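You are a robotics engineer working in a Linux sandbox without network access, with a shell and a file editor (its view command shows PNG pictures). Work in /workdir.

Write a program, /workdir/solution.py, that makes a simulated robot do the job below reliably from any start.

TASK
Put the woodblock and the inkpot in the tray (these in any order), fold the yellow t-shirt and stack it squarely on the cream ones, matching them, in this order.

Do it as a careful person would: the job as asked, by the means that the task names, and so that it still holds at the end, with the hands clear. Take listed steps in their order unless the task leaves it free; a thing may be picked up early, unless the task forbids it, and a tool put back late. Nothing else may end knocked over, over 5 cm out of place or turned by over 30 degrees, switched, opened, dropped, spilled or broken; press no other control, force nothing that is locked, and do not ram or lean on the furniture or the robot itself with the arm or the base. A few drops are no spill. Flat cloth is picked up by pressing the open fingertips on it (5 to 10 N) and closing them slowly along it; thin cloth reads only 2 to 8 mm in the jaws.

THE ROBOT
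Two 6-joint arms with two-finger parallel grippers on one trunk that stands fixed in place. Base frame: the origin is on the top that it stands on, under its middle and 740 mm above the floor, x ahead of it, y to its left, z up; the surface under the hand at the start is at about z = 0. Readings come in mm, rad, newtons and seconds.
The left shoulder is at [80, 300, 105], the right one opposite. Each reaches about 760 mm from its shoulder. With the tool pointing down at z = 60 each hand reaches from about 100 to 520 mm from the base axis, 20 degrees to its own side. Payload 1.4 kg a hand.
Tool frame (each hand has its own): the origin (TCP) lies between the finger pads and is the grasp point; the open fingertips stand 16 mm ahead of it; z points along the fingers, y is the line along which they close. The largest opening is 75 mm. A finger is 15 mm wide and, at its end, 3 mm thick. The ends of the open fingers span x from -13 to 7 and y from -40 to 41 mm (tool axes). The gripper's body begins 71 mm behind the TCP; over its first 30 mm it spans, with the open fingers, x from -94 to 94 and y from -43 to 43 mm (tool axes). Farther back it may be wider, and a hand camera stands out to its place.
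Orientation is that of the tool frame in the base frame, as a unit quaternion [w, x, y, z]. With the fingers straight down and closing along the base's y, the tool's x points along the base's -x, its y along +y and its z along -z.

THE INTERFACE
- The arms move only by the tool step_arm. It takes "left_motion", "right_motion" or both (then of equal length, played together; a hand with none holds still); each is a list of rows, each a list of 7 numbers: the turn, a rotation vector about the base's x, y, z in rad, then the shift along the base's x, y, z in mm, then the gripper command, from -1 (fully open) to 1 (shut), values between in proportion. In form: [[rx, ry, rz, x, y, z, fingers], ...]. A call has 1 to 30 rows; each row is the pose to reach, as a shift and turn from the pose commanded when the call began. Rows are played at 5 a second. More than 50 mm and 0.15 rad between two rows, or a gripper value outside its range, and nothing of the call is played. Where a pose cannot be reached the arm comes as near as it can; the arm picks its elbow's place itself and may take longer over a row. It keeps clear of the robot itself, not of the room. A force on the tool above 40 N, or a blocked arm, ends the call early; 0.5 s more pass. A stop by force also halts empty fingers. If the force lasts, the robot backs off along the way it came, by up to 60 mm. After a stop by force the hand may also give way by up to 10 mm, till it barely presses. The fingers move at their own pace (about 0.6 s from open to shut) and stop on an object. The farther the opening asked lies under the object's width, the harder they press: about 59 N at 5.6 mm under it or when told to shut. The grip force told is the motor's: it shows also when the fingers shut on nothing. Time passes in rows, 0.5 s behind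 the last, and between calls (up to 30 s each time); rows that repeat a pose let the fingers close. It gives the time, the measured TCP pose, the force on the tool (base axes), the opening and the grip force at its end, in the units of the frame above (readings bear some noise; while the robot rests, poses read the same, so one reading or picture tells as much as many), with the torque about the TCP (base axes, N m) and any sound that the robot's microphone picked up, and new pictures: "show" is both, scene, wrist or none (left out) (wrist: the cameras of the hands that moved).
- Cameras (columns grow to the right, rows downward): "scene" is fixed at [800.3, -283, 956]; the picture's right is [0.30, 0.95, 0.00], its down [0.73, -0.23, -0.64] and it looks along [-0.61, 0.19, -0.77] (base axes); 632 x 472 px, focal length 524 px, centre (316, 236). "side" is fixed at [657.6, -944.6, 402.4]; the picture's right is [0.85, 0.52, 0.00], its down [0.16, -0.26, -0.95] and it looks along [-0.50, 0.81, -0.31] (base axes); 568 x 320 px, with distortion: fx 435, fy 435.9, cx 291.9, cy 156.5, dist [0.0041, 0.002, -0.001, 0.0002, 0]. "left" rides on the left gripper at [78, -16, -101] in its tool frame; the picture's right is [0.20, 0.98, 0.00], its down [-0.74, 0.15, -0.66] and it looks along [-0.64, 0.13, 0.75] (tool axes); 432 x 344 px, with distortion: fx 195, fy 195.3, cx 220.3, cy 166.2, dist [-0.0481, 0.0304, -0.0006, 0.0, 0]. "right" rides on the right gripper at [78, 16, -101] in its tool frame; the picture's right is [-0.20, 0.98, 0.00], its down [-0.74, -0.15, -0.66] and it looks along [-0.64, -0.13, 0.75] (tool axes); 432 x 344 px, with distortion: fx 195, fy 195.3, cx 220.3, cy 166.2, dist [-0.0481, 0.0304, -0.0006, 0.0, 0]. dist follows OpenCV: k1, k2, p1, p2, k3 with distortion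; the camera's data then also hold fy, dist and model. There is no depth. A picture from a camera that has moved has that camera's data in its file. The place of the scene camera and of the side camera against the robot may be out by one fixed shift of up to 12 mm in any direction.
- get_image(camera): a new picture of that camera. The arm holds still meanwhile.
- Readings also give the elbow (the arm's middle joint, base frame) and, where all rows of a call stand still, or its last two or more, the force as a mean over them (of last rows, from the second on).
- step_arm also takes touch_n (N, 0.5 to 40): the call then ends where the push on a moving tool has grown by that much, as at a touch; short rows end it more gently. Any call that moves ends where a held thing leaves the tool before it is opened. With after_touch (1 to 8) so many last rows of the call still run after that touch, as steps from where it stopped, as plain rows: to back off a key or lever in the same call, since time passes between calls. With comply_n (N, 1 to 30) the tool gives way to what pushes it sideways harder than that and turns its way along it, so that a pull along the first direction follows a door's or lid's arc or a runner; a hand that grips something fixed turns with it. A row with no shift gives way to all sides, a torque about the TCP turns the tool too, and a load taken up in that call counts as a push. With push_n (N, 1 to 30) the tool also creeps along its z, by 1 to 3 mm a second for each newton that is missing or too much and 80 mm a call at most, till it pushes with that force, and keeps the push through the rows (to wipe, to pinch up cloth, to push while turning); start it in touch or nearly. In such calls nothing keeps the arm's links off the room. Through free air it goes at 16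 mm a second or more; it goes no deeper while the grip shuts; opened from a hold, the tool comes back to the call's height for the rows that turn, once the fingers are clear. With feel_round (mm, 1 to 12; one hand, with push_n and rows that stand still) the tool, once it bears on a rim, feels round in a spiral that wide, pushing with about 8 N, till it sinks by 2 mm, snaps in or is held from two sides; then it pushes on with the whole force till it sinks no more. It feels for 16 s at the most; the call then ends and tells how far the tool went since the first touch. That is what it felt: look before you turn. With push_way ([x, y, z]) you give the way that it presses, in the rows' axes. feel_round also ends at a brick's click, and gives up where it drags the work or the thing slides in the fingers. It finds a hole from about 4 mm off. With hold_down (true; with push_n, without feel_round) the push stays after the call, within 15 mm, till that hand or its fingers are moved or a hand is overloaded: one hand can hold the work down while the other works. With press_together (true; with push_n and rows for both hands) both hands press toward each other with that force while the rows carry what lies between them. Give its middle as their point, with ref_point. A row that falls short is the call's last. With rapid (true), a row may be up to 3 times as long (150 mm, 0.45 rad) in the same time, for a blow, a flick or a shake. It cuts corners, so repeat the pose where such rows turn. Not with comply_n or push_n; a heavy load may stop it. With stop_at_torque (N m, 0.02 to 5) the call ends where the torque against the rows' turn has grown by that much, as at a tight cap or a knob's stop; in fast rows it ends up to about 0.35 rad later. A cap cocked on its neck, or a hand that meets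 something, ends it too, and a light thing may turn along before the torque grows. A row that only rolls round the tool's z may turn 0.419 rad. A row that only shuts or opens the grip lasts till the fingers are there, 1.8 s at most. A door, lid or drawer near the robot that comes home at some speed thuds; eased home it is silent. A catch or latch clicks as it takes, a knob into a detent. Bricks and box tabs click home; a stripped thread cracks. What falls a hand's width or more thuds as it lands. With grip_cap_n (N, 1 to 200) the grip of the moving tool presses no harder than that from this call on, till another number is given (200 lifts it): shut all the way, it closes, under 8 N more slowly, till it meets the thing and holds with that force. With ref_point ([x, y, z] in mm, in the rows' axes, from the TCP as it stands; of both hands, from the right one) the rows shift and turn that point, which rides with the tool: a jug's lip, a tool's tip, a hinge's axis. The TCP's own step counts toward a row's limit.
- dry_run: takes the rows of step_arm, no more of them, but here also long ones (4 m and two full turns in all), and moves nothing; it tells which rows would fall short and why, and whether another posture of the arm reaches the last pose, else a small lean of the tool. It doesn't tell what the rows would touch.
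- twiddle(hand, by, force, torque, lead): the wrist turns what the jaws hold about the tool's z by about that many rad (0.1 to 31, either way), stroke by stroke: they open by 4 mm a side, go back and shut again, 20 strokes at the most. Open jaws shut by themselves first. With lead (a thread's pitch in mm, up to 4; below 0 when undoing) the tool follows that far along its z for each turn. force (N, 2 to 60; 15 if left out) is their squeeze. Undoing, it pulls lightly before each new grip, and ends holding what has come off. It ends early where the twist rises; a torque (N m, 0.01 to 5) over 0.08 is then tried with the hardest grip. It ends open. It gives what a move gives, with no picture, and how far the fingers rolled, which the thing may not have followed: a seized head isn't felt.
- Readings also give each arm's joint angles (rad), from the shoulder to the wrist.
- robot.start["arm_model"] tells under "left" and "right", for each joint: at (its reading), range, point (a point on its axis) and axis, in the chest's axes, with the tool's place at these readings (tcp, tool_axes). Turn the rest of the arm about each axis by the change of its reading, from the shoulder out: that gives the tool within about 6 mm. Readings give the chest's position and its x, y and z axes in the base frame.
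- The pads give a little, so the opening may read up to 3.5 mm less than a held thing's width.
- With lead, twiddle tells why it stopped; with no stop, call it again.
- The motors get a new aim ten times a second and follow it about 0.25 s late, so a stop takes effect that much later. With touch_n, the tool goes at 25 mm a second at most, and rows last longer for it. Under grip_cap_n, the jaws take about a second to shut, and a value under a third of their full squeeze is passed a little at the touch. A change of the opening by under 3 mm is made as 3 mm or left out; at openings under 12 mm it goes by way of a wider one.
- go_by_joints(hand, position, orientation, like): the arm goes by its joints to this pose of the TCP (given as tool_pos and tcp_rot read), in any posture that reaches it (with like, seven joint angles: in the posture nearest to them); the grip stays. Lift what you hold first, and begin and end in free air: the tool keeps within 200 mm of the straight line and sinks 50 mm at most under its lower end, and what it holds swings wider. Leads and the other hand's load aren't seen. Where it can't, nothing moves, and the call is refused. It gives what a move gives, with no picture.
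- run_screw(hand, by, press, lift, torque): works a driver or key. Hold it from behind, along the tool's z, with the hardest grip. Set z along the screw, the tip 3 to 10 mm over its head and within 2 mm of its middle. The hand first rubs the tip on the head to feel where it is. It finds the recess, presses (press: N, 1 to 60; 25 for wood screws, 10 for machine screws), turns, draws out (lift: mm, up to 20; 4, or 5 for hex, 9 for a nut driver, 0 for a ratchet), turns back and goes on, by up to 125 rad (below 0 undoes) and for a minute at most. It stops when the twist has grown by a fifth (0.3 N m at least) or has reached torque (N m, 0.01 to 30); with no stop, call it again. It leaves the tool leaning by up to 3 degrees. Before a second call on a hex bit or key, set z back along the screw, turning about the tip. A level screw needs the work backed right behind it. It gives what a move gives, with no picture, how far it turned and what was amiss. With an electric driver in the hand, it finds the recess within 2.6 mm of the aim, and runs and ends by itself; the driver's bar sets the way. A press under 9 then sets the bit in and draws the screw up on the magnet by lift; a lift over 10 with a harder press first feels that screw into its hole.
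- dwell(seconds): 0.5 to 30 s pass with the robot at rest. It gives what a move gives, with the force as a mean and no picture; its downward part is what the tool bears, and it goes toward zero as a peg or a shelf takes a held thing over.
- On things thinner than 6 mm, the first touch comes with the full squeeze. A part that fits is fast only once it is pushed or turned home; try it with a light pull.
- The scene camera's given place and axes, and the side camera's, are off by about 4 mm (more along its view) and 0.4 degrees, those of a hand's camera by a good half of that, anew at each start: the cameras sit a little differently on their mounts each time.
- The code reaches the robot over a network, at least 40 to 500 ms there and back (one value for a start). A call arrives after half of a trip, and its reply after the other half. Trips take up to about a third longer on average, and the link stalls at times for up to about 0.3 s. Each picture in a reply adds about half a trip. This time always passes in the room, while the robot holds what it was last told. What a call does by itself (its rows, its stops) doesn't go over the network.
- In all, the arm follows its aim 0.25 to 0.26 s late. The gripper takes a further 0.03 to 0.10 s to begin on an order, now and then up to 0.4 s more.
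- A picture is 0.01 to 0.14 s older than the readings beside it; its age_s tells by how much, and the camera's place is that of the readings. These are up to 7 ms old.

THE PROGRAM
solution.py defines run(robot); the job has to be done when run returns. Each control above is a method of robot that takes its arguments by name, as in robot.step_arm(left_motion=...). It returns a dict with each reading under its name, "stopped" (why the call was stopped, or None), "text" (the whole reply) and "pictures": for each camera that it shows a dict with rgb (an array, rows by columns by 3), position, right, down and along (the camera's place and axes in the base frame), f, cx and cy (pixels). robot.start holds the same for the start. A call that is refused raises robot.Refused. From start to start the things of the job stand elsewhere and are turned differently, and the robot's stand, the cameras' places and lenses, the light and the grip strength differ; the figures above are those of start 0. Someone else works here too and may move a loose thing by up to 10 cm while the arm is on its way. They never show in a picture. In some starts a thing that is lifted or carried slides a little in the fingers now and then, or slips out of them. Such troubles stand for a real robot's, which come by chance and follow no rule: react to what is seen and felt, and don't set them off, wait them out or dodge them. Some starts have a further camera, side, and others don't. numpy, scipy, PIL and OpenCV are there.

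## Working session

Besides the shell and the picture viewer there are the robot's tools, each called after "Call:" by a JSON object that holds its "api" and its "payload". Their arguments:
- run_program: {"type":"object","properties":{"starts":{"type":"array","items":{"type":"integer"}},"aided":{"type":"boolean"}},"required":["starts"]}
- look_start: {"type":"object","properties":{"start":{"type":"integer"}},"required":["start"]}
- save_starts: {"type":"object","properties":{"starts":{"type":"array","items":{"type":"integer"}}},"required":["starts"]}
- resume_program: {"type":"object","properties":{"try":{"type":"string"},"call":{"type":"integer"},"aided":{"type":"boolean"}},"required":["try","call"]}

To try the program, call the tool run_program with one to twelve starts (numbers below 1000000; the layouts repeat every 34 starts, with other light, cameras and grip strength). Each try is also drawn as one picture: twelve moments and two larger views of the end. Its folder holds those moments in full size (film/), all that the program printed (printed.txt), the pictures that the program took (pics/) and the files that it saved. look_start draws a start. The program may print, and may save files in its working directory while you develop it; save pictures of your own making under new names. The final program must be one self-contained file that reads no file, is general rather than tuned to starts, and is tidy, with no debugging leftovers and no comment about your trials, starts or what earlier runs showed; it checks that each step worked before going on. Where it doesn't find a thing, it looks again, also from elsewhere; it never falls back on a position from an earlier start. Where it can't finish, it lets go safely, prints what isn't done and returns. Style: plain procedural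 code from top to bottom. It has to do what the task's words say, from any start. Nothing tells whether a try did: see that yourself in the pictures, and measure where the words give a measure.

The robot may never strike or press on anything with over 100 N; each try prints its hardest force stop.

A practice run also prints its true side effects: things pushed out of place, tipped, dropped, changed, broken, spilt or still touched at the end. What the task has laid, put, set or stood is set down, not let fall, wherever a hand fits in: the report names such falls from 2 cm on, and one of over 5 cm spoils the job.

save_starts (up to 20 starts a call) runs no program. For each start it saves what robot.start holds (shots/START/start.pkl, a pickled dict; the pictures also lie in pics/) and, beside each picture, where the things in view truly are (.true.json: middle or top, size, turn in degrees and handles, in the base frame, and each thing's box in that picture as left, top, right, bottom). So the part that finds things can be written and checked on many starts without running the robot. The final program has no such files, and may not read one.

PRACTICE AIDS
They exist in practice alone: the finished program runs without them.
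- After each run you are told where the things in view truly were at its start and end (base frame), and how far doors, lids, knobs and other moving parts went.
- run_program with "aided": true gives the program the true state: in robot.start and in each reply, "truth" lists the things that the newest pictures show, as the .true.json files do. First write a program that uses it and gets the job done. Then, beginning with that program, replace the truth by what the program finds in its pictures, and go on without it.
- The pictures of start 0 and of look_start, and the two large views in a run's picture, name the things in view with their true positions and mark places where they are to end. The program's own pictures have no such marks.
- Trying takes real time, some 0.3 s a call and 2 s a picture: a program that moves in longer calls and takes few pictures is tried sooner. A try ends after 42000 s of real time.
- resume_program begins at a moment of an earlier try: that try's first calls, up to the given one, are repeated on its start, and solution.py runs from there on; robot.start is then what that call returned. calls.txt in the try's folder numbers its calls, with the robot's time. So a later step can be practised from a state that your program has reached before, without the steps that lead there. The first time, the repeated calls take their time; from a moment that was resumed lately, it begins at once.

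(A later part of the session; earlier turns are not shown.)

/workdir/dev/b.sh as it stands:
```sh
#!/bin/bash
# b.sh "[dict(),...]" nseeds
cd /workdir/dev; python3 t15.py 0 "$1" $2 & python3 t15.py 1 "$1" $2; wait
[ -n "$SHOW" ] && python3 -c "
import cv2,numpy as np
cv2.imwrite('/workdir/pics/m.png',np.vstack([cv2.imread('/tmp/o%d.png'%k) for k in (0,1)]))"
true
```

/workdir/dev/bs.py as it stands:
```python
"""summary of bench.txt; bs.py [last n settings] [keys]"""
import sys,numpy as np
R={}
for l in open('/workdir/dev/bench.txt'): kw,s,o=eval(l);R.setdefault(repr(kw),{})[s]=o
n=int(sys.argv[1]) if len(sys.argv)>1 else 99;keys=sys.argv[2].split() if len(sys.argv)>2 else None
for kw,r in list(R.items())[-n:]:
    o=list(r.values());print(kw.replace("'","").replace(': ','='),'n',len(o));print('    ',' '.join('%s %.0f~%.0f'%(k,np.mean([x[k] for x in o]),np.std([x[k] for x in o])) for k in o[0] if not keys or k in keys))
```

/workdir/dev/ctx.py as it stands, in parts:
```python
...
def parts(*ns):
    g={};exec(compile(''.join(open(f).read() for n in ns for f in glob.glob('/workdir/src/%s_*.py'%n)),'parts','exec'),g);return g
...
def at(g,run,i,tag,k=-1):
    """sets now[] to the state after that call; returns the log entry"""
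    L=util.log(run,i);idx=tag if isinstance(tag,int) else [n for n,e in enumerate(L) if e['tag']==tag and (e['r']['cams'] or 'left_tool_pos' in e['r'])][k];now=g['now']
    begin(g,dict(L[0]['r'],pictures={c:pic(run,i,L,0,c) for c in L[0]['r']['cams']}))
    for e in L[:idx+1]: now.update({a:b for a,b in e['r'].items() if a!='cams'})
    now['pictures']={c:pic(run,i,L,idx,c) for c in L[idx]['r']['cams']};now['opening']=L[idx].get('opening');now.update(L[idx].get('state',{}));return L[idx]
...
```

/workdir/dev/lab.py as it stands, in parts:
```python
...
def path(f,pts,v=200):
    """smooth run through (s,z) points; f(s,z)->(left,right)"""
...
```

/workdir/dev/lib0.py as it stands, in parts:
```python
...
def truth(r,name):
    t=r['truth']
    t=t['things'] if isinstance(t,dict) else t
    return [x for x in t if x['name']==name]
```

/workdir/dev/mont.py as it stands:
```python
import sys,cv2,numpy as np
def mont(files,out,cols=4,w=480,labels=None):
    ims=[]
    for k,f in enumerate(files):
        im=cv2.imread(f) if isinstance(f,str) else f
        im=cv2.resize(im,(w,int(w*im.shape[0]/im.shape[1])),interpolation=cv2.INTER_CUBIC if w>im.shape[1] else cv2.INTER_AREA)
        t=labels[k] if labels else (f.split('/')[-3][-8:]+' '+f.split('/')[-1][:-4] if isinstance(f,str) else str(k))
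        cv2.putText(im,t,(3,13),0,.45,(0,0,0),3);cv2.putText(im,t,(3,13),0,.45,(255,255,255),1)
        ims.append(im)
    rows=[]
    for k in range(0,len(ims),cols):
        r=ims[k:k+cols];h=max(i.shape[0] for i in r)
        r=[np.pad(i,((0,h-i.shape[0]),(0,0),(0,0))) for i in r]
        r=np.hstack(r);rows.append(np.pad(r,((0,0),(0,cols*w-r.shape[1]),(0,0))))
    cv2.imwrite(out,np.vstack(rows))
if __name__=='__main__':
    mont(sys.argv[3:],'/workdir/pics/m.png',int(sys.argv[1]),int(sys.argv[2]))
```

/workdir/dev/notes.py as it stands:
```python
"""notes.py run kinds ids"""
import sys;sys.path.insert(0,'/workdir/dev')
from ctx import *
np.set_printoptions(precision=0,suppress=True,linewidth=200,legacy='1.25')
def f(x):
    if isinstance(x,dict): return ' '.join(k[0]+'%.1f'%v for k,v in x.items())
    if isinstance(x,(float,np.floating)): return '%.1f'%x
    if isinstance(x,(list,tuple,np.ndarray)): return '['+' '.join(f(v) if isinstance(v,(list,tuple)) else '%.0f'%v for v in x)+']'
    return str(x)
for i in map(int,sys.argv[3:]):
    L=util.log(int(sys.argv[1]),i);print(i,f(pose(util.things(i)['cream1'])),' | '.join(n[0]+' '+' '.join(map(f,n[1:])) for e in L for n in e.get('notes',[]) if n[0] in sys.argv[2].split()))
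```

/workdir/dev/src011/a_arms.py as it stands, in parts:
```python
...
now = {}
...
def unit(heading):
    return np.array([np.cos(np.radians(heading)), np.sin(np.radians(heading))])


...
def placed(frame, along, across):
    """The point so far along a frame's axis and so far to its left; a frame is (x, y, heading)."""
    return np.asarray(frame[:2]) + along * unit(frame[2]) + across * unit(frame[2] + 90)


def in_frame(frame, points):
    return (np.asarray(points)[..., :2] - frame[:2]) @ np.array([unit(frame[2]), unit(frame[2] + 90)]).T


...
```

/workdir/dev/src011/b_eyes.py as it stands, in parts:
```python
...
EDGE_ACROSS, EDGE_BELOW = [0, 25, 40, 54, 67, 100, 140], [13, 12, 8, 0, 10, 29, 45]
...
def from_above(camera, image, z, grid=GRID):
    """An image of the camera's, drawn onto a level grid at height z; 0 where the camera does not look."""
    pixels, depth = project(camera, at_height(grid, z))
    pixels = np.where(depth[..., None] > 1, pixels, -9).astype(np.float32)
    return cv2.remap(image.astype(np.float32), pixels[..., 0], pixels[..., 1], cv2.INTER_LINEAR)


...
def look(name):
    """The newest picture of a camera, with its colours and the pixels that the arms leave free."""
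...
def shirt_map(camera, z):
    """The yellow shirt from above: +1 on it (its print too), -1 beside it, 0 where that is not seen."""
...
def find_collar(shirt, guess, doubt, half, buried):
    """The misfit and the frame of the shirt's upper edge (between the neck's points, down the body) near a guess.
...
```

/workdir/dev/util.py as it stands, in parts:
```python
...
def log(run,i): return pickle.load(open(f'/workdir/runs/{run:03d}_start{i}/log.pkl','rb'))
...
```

View /workdir/pics/m.png

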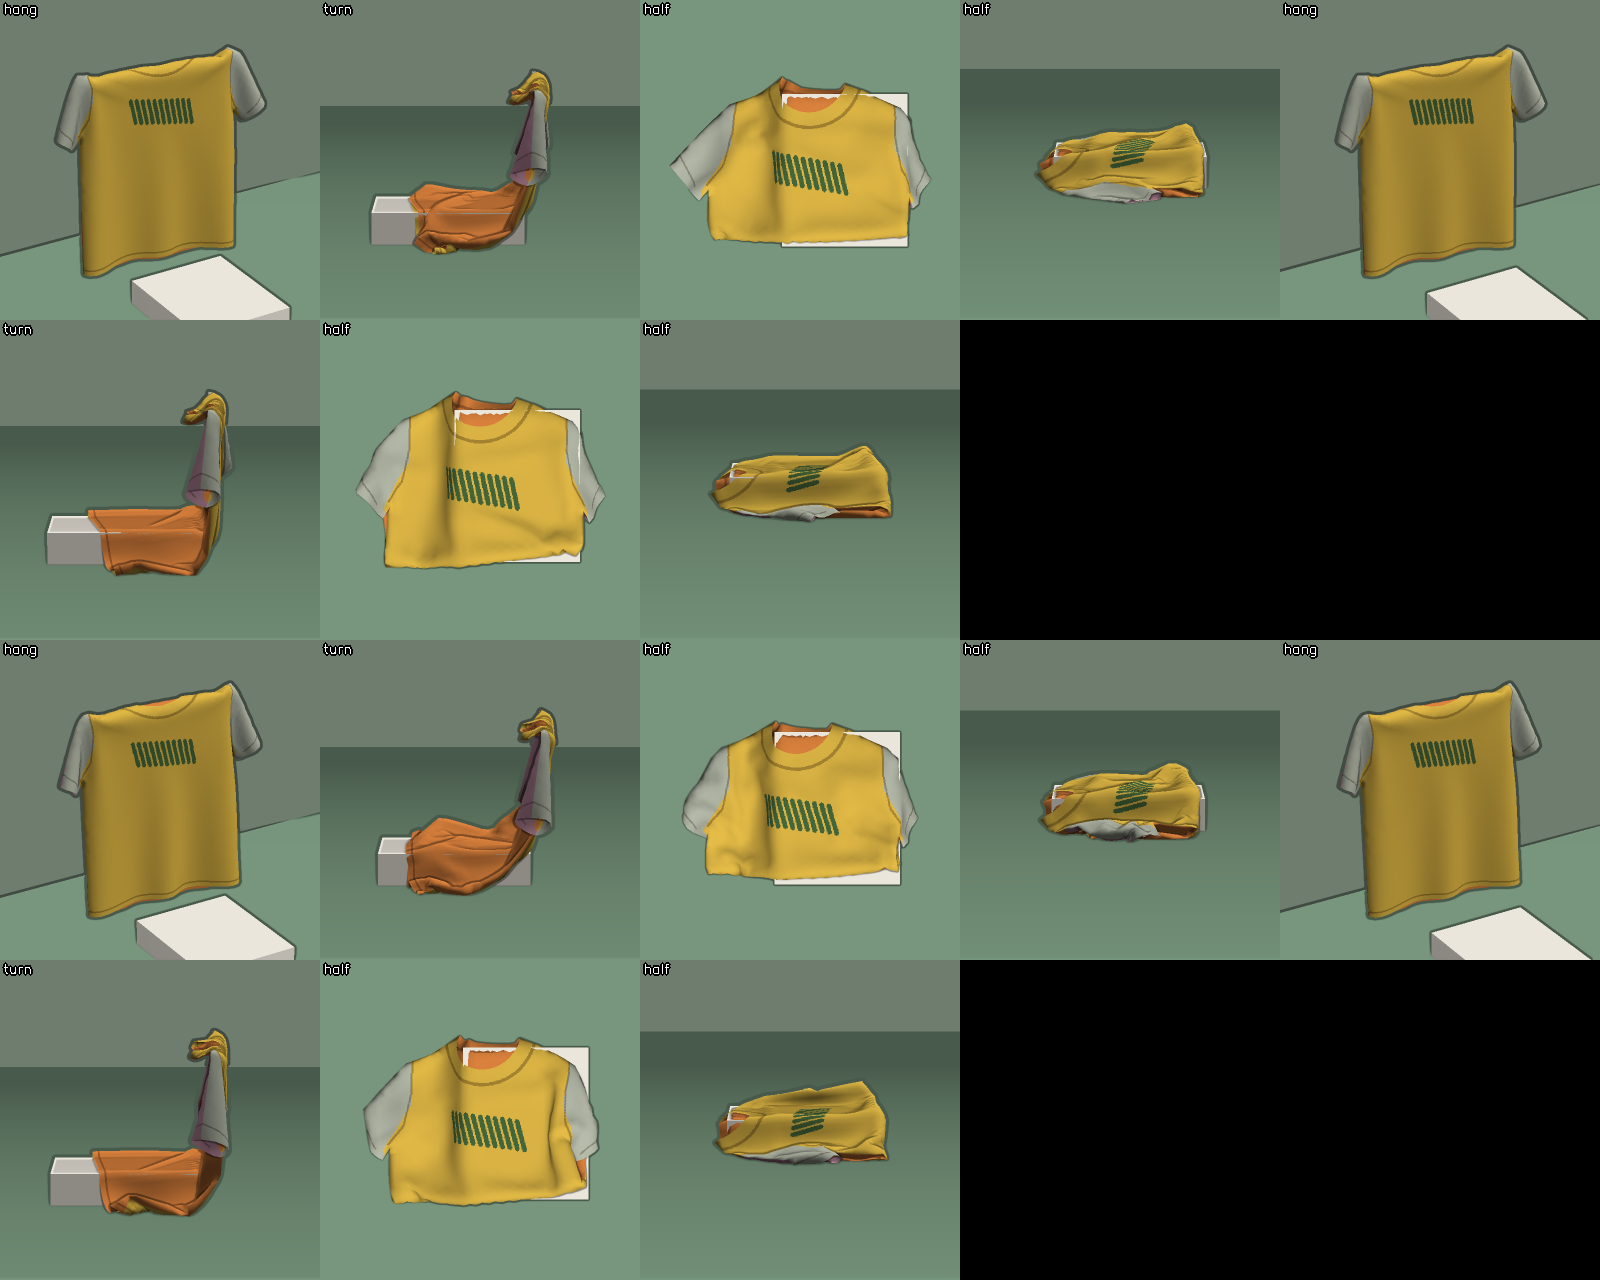

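```bash
cd /workdir && B="vl=114,vr=128,only=1,hem=48,turn=267,curl=1"
time dev/b.sh "[dict($B,late=24,st=-10,out=[(0,425,68,1,1),(75,398,68,1,1),(170,338,55,1,1),(260,223,42,1,.5)]),dict($B,late=24,st=-10,out=[(0,425,68,1,1),(80,385,68,1,1),(205,300,55,1,1),(260,223,42,1,.5)]),dict($B,late=36,st=-10,out=[(0,425,68,1,1),(75,398,68,1,1),(170,338,55,1,1),(260,223,42,1,.5)]),dict($B,late=24,st=0,out=[(10,425,68,1,1),(65,398,68,1,1),(140,338,55,1,1),(260,223,42,1,.5)])]" 4; python3 dev/bs.py 4
```

```text
{vl=114, vr=128, only=1, hem=48, turn=267, curl=1, late=24, st=-10, out=[(0, 425, 68, 1, 1), (75, 398, 68, 1, 1), (170, 338, 55, 1, 1), (260, 223, 42, 1, 0.5)]} n 4
     hu_r -1~4 hu_l 24~1 hu_m 3~4 hv 120~2 hz 1~6 f_r 223~5 f_m 224~2 f_l 218~2 h_r 59~9 h_m 47~5 h_l 40~2 hw 280~4 htop 29~6
{vl=114, vr=128, only=1, hem=48, turn=267, curl=1, late=24, st=-10, out=[(0, 425, 68, 1, 1), (80, 385, 68, 1, 1), (205, 300, 55, 1, 1), (260, 223, 42, 1, 0.5)]} n 4
     hu_r -1~4 hu_l 24~1 hu_m 3~4 hv 120~2 hz 1~6 f_r 219~3 f_m 218~2 f_l 212~3 h_r 42~7 h_m 36~4 h_l 28~3 hw 282~5 htop 29~7
{vl=114, vr=128, only=1, hem=48, turn=267, curl=1, late=36, st=-10, out=[(0, 425, 68, 1, 1), (75, 398, 68, 1, 1), (170, 338, 55, 1, 1), (260, 223, 42, 1, 0.5)]} n 4
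     hu_r -12~4 hu_l 23~2 hu_m -3~4 hv 120~1 hz 1~6 f_r 220~1 f_m 222~1 f_l 216~3 h_r 56~10 h_m 44~4 h_l 37~2 hw 278~1 htop 30~8
{vl=114, vr=128, only=1, hem=48, turn=267, curl=1, late=24, st=0, out=[(10, 425, 68, 1, 1), (65, 398, 68, 1, 1), (140, 338, 55, 1, 1), (260, 223, 42, 1, 0.5)]} n 4
     hu_r -1~4 hu_l 22~2 hu_m 5~2 hv 119~3 hz 1~6 f_r 215~3 f_m 218~2 f_l 213~3 h_r 43~10 h_m 33~6 h_l 27~2 hw 280~8 htop 24~4
real	2m27.767s
user	4m42.452s
sys	0m0.145s
```

```bash
cd /workdir && python3 - <<'E'
import sys;sys.path.insert(0,'dev')
import util,numpy as np
for i in (193,197,201,190):
    L=util.log(11,i)
    for n,e in enumerate(L):
        if e['tag']=='take_side.pinch' and 'push_n' in (e['args'] or {}):
            r=e['r'];print(i,n,r['stopped'],'|',r['text'].split('\n')[0][:300],'|',round(r['time_s']-L[n-1]['r']['time_s'],1),r['left_grip_width'],r['right_grip_width'],'next',[(x['r'].get('left_grip_width'),x['r'].get('right_grip_width')) for x in L[n+1:n+6]])
L=util.log(11,193)
print([e for e in L if e['r'].get('stopped')][0]['r']['text'])
E
python3 dev/notes.py 011 "laid end" 172 178 180 190 193 195 197 198 199 200 201 202; python3 dev/t17.py 011 s 178 180 190 193 195 197 198 199 200 201 202
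```

```text
193 37 None | time_s: 96.8 | 8.1 4.9 34.2 next [(4.9, 60.0), (4.9, 60.0), (4.6, 13.7), (4.6, 8.0), (None, None)]
193 40 stopped in row 5 (right hand): the held thing left the tool; the commanded pose is now the measured one | time_s: 104.8 | 3.3 4.6 13.7 next [(4.6, 8.0), (None, None), (4.6, 8.0), (4.6, 8.0), (4.6, 8.0)]
197 37 None | time_s: 97.8 | 7.8 7.8 34.2 next [(7.3, 60.2), (7.3, 60.2), (7.3, 13.4), (7.3, 7.0), (None, None)]
197 40 stopped in row 5 (right hand): the held thing left the tool; the commanded pose is now the measured one | time_s: 104.8 | 3.0 7.3 13.4 next [(7.3, 7.0), (None, None), (7.0, 7.0), (7.0, 7.0), (7.0, 7.0)]
201 38 None | time_s: 105.8 | 12.2 7.1 34.1 next [(6.8, 60.1), (6.8, 60.1), (6.8, 12.7), (6.5, 7.1), (None, None)]
201 41 stopped in row 5 (right hand): the held thing left the tool; the commanded pose is now the measured one | time_s: 112.9 | 3.1 6.8 12.7 next [(6.5, 7.1), (None, None), (6.5, 7.1), (6.2, 7.1), (6.5, 7.1)]
190 40 None | time_s: 93.7 | 3.1 4.6 34.3 next [(4.3, 60.2), (4.3, 60.2), (4.3, 6.2), (4.3, 4.9), (None, None)]
190 43 None | time_s: 104.8 | 7.3 4.3 6.2 next [(4.3, 4.9), (None, None), (4.3, 4.9), (4.3, 4.9), (4.3, 4.9)]
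time_s: 104.8
left_tool_pos: [482.2, 39.5, 68.9]
left_tcp_rot: [0.081, 0.084, 0.867, -0.485]
left_force: [0.0, -0.3, 0.8]
left_mean force: [-1.07, 1.69, 6.06]
left_moment: [-0.02, -0.02, 0.0]
left_grip_width: 4.6
left_gripper_force: 6.9
left_joint angles: [0.262, 0.723, 0.0, 1.384, 0.541, 0.628, 0.325]
left_elbow: [247.9, 250.0, 302.9]
right_tool_pos: [369.0, 61.7, 74.9]
right_tcp_rot: [0.192, 0.074, 0.978, 0.022]
right_force: [-0.2, -0.5, 1.0]
right_mean force: [0.62, 1.05, 5.61]
right_moment: [0.05, 0.02, -0.03]
right_grip_width: 13.7
right_gripper_force: 1.5
right_joint angles: [0.888, 0.663, 0.0, 1.134, 1.08, 1.861, 1.002]
right_elbow: [175.0, -158.1, 313.1]
right joints allow a turn about the tool's z of: [1.047, -3.142]
chest position: [0.1, 0.2, 104.9]
chest axes: [[1.0, 0.0, 0.0], [0.0, 1.0, 0.0], [0.0, 0.0, 1.0]]
stopped in row 5 (right hand): the held thing left the tool; the commanded pose is now the measured one
172 [401 40 0] laid [-128 -93] [145 70] [-120 1] 42.0 | end [-126 -98] [147 67] [-120 -4] 38.0
178 [453 308 0] laid [-97 -85] [95 75] [-77 -3] 58.0 | end [-93 -95] [97 75] [-74 -11] 48.0
180 [421 364 8] laid [-125 -81] [112 91] [-107 -2] 53.0 | end [-129 -88] [110 93] [-107 -38] 42.0
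190 [364 -21 -2] laid [-94 -88] [128 86] [-83 11] 41.0 | end [-91 -92] [127 86] [-83 7] 32.0
193 [433 110 -8] laid [-100 -82] [109 104] [-92 -6] 41.0 | end [-100 -83] [108 103] [-94 -5] 32.0
195 [398 7 6] laid [-102 -89] [107 82] [-103 -5] 48.0 | end [-103 -90] [108 79] [-103 -9] 34.0
197 [371 -3 -2] laid [-114 -90] [113 78] [-85 -50] 42.0 | end [-112 -97] [114 76] [-83 -55] 34.0
198 [378 4 -8] laid [-110 -84] [108 89] [-77 -1] 45.0 | end [-115 -82] [104 90] [-79 -4] 36.0
199 [463 376 3] laid [-84 -81] [97 96] [-59 1] 64.0 | end [-85 -83] [99 94] [-62 -5] 49.0
200 [370 -3 -8] laid [-85 -54] [117 123] [-67 31] 59.0 | end [-77 -53] [127 149] [-63 37] 43.0
201 [356 91 21] laid [-93 -74] [96 87] [-73 -5] 63.0 | end [-94 -78] [105 87] [-77 -8] 43.0
202 [407 36 -2] laid [-92 -97] [122 83] [-60 -4] 46.0 | end [-91 -99] [123 87] [-61 -8] 37.0
178 s1 | [ 67.  72. 309.][ 39. -72.] [-29.  41. 305.][41. 71.] | [ 85. -99. 158.][ 20. -70.] [ -26. -110.  173.][12. 57.] | [82. 63. 19.][ 16. -41.] [-29.  65.  22.][11. 56.]
180 s1 | [ 75.  72. 319.][ 35. -68.] [-45.  49. 312.][51. 74.] | [  86. -108.  162.][ 16. -60.] [ -46. -121.  173.][19. 66.] | [86. 58. 18.][ 10. -36.] [-46.  58.  27.][17. 67.]
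190 s1 | [ 84.  61. 313.][ 25. -67.] [-45.  34. 317.][ 9. 58.] | [  98. -102.  166.][ 21. -55.] [ -38. -123.  165.][ 5. 41.] | [92. 61. 21.][ 11. -55.] [-45.  48.  17.][10.  1.]
193 s-1 | [ 77. -64. 335.][ 38. -74.] [-40. -50. 330.][15. 63.] | [ 78. 101. 158.][ 34. -70.] [-41. 114. 165.][15. 55.] | [ 81. -65.  14.][29. -1.] [-40. -62.  16.][15. 70.]
195 s1 | [ 68.  73. 314.][ 22. -66.] [-38.  52. 315.][14. 69.] | [ 80. -92. 167.][ 16. -55.] [ -34. -114.  167.][ 6. 56.] | [74. 70. 17.][  5. -55.] [-40.  63.  18.][20.  1.]
197 s1 | [ 85.  61. 333.][ 23. -74.] [-26.  43. 335.][11. 64.] | [  80. -113.  168.][ 15. -55.] [ -28. -117.  164.][ 5. 36.] | [85. 58. 17.][  5. -55.] [-30.  56.  23.][15.  1.]
198 s1 | [ 66.  68. 313.][ 27. -72.] [-34.  45. 310.][ 7. 60.] | [ 72. -97. 169.][ 16. -55.] [ -28. -104.  163.][-0. 36.] | [71. 71. 13.][  5. -55.] [-32.  69.  21.][30.  0.]
199 s1 | [ 73.  62. 313.][ 41. -73.] [-11.  33. 310.][43. 72.] | [  86. -110.  163.][ 21. -65.] [  -9. -117.  168.][12. 61.] | [82. 58. 15.][ 16. -45.] [-13.  59.  21.][11. 56.]
200 s1 | [ 76. 101. 334.][ 29. -74.] [-26.  73. 313.][ 5. 62.] | [ 96. -57. 167.][ 17. -60.] [-10. -79. 163.][-1. 36.] | [ 73. 103.  13.][ -0. -60.] [-34.  91.  14.][20. -0.]
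201 s-1 | [ 74. -72. 333.][ -9. -73.] [-34. -37. 335.][35. 59.] | [ 71.  94. 164.][ -5. -50.] [-33. 126. 168.][20. 46.] | [ 72. -70.  17.][20.  1.] [-31. -49.  19.][22. 71.]
202 s1 | [ 70.  63. 318.][ 24. -72.] [-20.  38. 311.][15. 68.] | [  81. -101.  162.][ 20. -55.] [ -12. -120.  161.][ 4. 45.] | [74. 63. 19.][  6. -55.] [-21.  55.  18.][35.  1.]
```

```bash
cd /workdir
cat dev/ctx.py dev/t9.py | head -80; cat > dev/t19.py <<'E'
"""collar of the halved shirt by the scene camera against the truth. t19.py run:id ..."""
import sys;sys.path.insert(0,'/workdir/dev')
from ctx import *
g=parts('a','b','c');globals().update({k:v for k,v in g.items() if k[0]!='_'})
np.set_printoptions(precision=0,suppress=True,linewidth=250,legacy='1.25')
import os
ims=[];labs=[];E=[]
for spec in sys.argv[1:]:
    run,i=map(int,spec.split(':'));L=util.log(run,i)
    ns=[n for n,e in enumerate(L) if any(x[0]=='lengths' for x in e.get('notes',[]))]
    if not ns: continue
    n=ns[0];col=[x for x in L[n]['notes'] if x[0]=='lengths'][0][2];t=[x for e in L for x in e.get('notes',[]) if x[0]=='target'][0];z=t[2]
    at(g,run,i,n);cam=look('scene');sh=shirt_map(cam,z+float(os.environ.get('Z',8)));y=util.yel(L[n]);nk=in_frame(col,y['neck'])
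    m,c=find_collar(sh,col,np.array([25,30,6]),int(os.environ.get('H',80)),4.5);d=in_frame(col,c)
    print(spec,'side',t[3],'truth',nk,'fit',d,round(m,1),'shift',now['scene shift'][:2]);E.append((nk[1],nk[1]-d[1],m))
    P=np.stack(np.meshgrid(np.arange(-50,110,.5),np.arange(-130,130,.5),indexing='ij'),-1);W=col[:2]+P[...,:1]*unit(col[2])+P[...,1:]*unit(col[2]+90)
    im=np.clip(from_above(cam,cam['rgb'][...,::-1],z+8,W),0,255).astype(np.uint8);px=lambda p:np.int32((in_frame(col,p)+[50,130])[...,::-1]*2)
    a=np.linspace(-100,100,41);cv2.polylines(im,[px(np.array([placed(c,np.interp(abs(v),EDGE_ACROSS,EDGE_BELOW),v) for v in a]))],False,(0,0,255),1);cv2.circle(im,tuple(px(np.array(y['neck']))),3,(255,0,0),-1)
    ims.append(im);labs.append(spec+' %.1f'%m)
E=np.array(E);print('hands',E[:,0].mean().round(1),E[:,0].std().round(1),'fit',E[:,1].mean().round(1),E[:,1].std().round(1))
mont(ims,'/workdir/pics/m.png',4,400,labs)
E
python3 dev/t19.py 11:{178,180,190,193,195,197,198,199,200,201,202} 10:{140,143,150,152,154,157,137}
```

```text
"""the program's functions, with the readings of a logged call"""
import sys;sys.path.insert(0,'/workdir/dev');import util,numpy as np,cv2,glob
from mont import mont
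def prog(f='/workdir/solution.py'):
    g={};exec(compile(open(f).read(),f,'exec'),g);return g
def parts(*ns):
    g={};exec(compile(''.join(open(f).read() for n in ns for f in glob.glob('/workdir/src/%s_*.py'%n)),'parts','exec'),g);return g
def begin(g,s):
    now=g['now'];now.clear();now.update(s);now['opening']={'left':75.,'right':75.};now['scene']=s['pictures']['scene']
    if 'table_hues' in g: now['table']={c:g['table_hues'](s['pictures'][c]) for c in('scene','left','right')};now['scene shift']=np.zeros(3)
def pic(run,i,L,n,cam):
    fs=sorted(glob.glob(f'/workdir/runs/{run:03d}_start{i}/pics/*_{cam}.png'));k=sum(cam in e['r']['cams'] for e in L[:n])
    return dict(L[n]['r']['cams'][cam],rgb=cv2.imread(fs[k])[...,::-1].copy())
def at(g,run,i,tag,k=-1):
    """sets now[] to the state after that call; returns the log entry"""
    L=util.log(run,i);idx=tag if isinstance(tag,int) else [n for n,e in enumerate(L) if e['tag']==tag and (e['r']['cams'] or 'left_tool_pos' in e['r'])][k];now=g['now']
    begin(g,dict(L[0]['r'],pictures={c:pic(run,i,L,0,c) for c in L[0]['r']['cams']}))
    for e in L[:idx+1]: now.update({a:b for a,b in e['r'].items() if a!='cams'})
    now['pictures']={c:pic(run,i,L,idx,c) for c in L[idx]['r']['cams']};now['opening']=L[idx].get('opening');now.update(L[idx].get('state',{}));return L[idx]
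def pose(x,k=90): return np.array([*x['centre'][:2],x['yaw']%180-k])
"""shoulders: scene from above with its collar fit (red), wrist views with local fits (blue), aims (magenta). specs id:k"""
import sys;sys.path.insert(0,'/workdir/dev')
from ctx import *
g=parts('a','b','c','e');globals().update({k:v for k,v in g.items() if k[0]!='_'});run=int(sys.argv[1]);ims=[];labs=[]
np.set_printoptions(precision=0,suppress=True,linewidth=200,legacy='1.25')
N=400
def top(c,t,R,z,sh=None):
    st=np.arange(N)*2*R/N-R;G=t[:2]+np.stack(np.meshgrid(st,st,indexing='ij'),-1)
    im=from_above(c,c['rgb'][...,::-1],z,G).astype(np.uint8)
    if sh is not None:
        v=read_map(sh,G);im[abs(v)<.05]//=2
        cv2.drawContours(im,cv2.findContours((v>0).astype(np.uint8),cv2.RETR_LIST,cv2.CHAIN_APPROX_NONE)[0],-1,(0,255,0),1)
    return im,lambda P:(((np.asarray(P)[...,:2]-t[:2])[...,::-1]+R)*N/2/R).astype(np.int32)
def line(im,px,fr,cc):
    a=np.arange(-140,141,4.);cv2.polylines(im,[px(np.array([placed(fr,np.interp(abs(v),EDGE_ACROSS,EDGE_BELOW),v) for v in a]))],False,cc,1)
    for v in(-102,-54,54,102): cv2.circle(im,tuple(px(placed(fr,np.interp(abs(v),EDGE_ACROSS,EDGE_BELOW),v))),2,cc,-1)
if __name__=='__main__':
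  for spec in sys.argv[2:]:
    i,k=map(int,(spec+':0').split(':')[:2]);L=util.log(run,i)
    idx=[n for n,e in enumerate(L) if e['tag']=='take_shoulders.hover'][k]
    c1=[n for e in L[:idx] for n in e.get('notes',[]) if n[0]=='collar1'][-1];col=c1[2];c2=[n for n in L[idx]['notes'] if n[0]=='collar2']
    at(g,run,i,idx+1);aims={h:tip_of(h) for h in HANDS}
    at(g,run,i,max(n for n in range(idx) if 'scene' in L[n]['r']['cams']));c=look('scene');z=4 if aims['left'][2]<40 else 60
    im,px=top(c,placed(col,90,0),220,z);line(im,px,col,(0,0,255))
    for h in HANDS: cv2.circle(im,tuple(px(aims[h])),3,(255,0,255),-1)
    ims.append(im);labs.append('%d scene %.1f %s'%(i,c1[1],now['scene shift'][:2]))
    at(g,run,i,idx)
    for h,n2 in zip(HANDS,c2):
        c=look(h);t=tip_of(h);sh=shirt_map(c,z)*(np.linalg.norm(GRID-t[:2],axis=-1)<125)
        im,px=top(c,t,130,z,sh);line(im,px,col,(0,0,255));line(im,px,(*placed(col,*n2[2]),col[2]),(255,0,0));cv2.circle(im,tuple(px(aims[h])),3,(255,0,255),-1)
        ims.append(im);labs.append('%d %s %s %.1f'%(i,h[0],n2[2].round(),n2[1]))
  mont(ims,'/workdir/pics/m.png',int(__import__('os').environ.get('C',3)),N,labs)
11:178 side 1 truth [42. -1.] fit [  6. -12.] 1.5 shift [-10.  -7.]
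11:180 side 1 truth [10.  1.] fit [-17.  -7.] 1.0 shift [-7.  3.]
11:190 side 1 truth [28. 20.] fit [ 5. 10.] 1.5 shift [1. 6.]
11:193 side -1 truth [24. -6.] fit [  2. -10.] 1.5 shift [-13. -12.]
11:195 side 1 truth [15.  0.] fit [-6. 22.] 1.6 shift [-23.  15.]
11:197 side 1 truth [ 22. -20.] fit [ 7. 14.] 1.9 shift [-15.   3.]
11:198 side 1 truth [24. -8.] fit [8. 2.] 3.5 shift [-11.  15.]
11:199 side 1 truth [38.  4.] fit [-4.  0.] 1.2 shift [-17.   0.]
11:200 side 1 truth [25. 15.] fit [ 0. 10.] 1.3 shift [-4. -3.]
11:201 side -1 truth [ 30. -18.] fit [ -3. -18.] 2.6 shift [-3.  5.]
11:202 side 1 truth [43.  5.] fit [ 8. 19.] 3.5 shift [-7.  3.]
10:140 side 1 truth [17.  6.] fit [ 4. -1.] 3.3 shift [-13.   8.]
10:143 side 1 truth [  9. -12.] fit [ -8. -29.] 1.9 shift [5. 2.]
10:150 side 1 truth [20. 18.] fit [ 3. 22.] 1.8 shift [-25.  18.]
10:152 side 1 truth [15. -8.] fit [17. 16.] 3.5 shift [-28.   8.]
10:154 side -1 truth [11.  3.] fit [-1. -2.] 1.7 shift [ 1. -3.]
10:157 side 1 truth [5. 6.] fit [ -5. -14.] 2.2 shift [0. 5.]
10:137 side 1 truth [16.  6.] fit [3. 8.] 0.8 shift [ 7. -3.]
hands 0.6 10.8 fit -1.1 14.1
```

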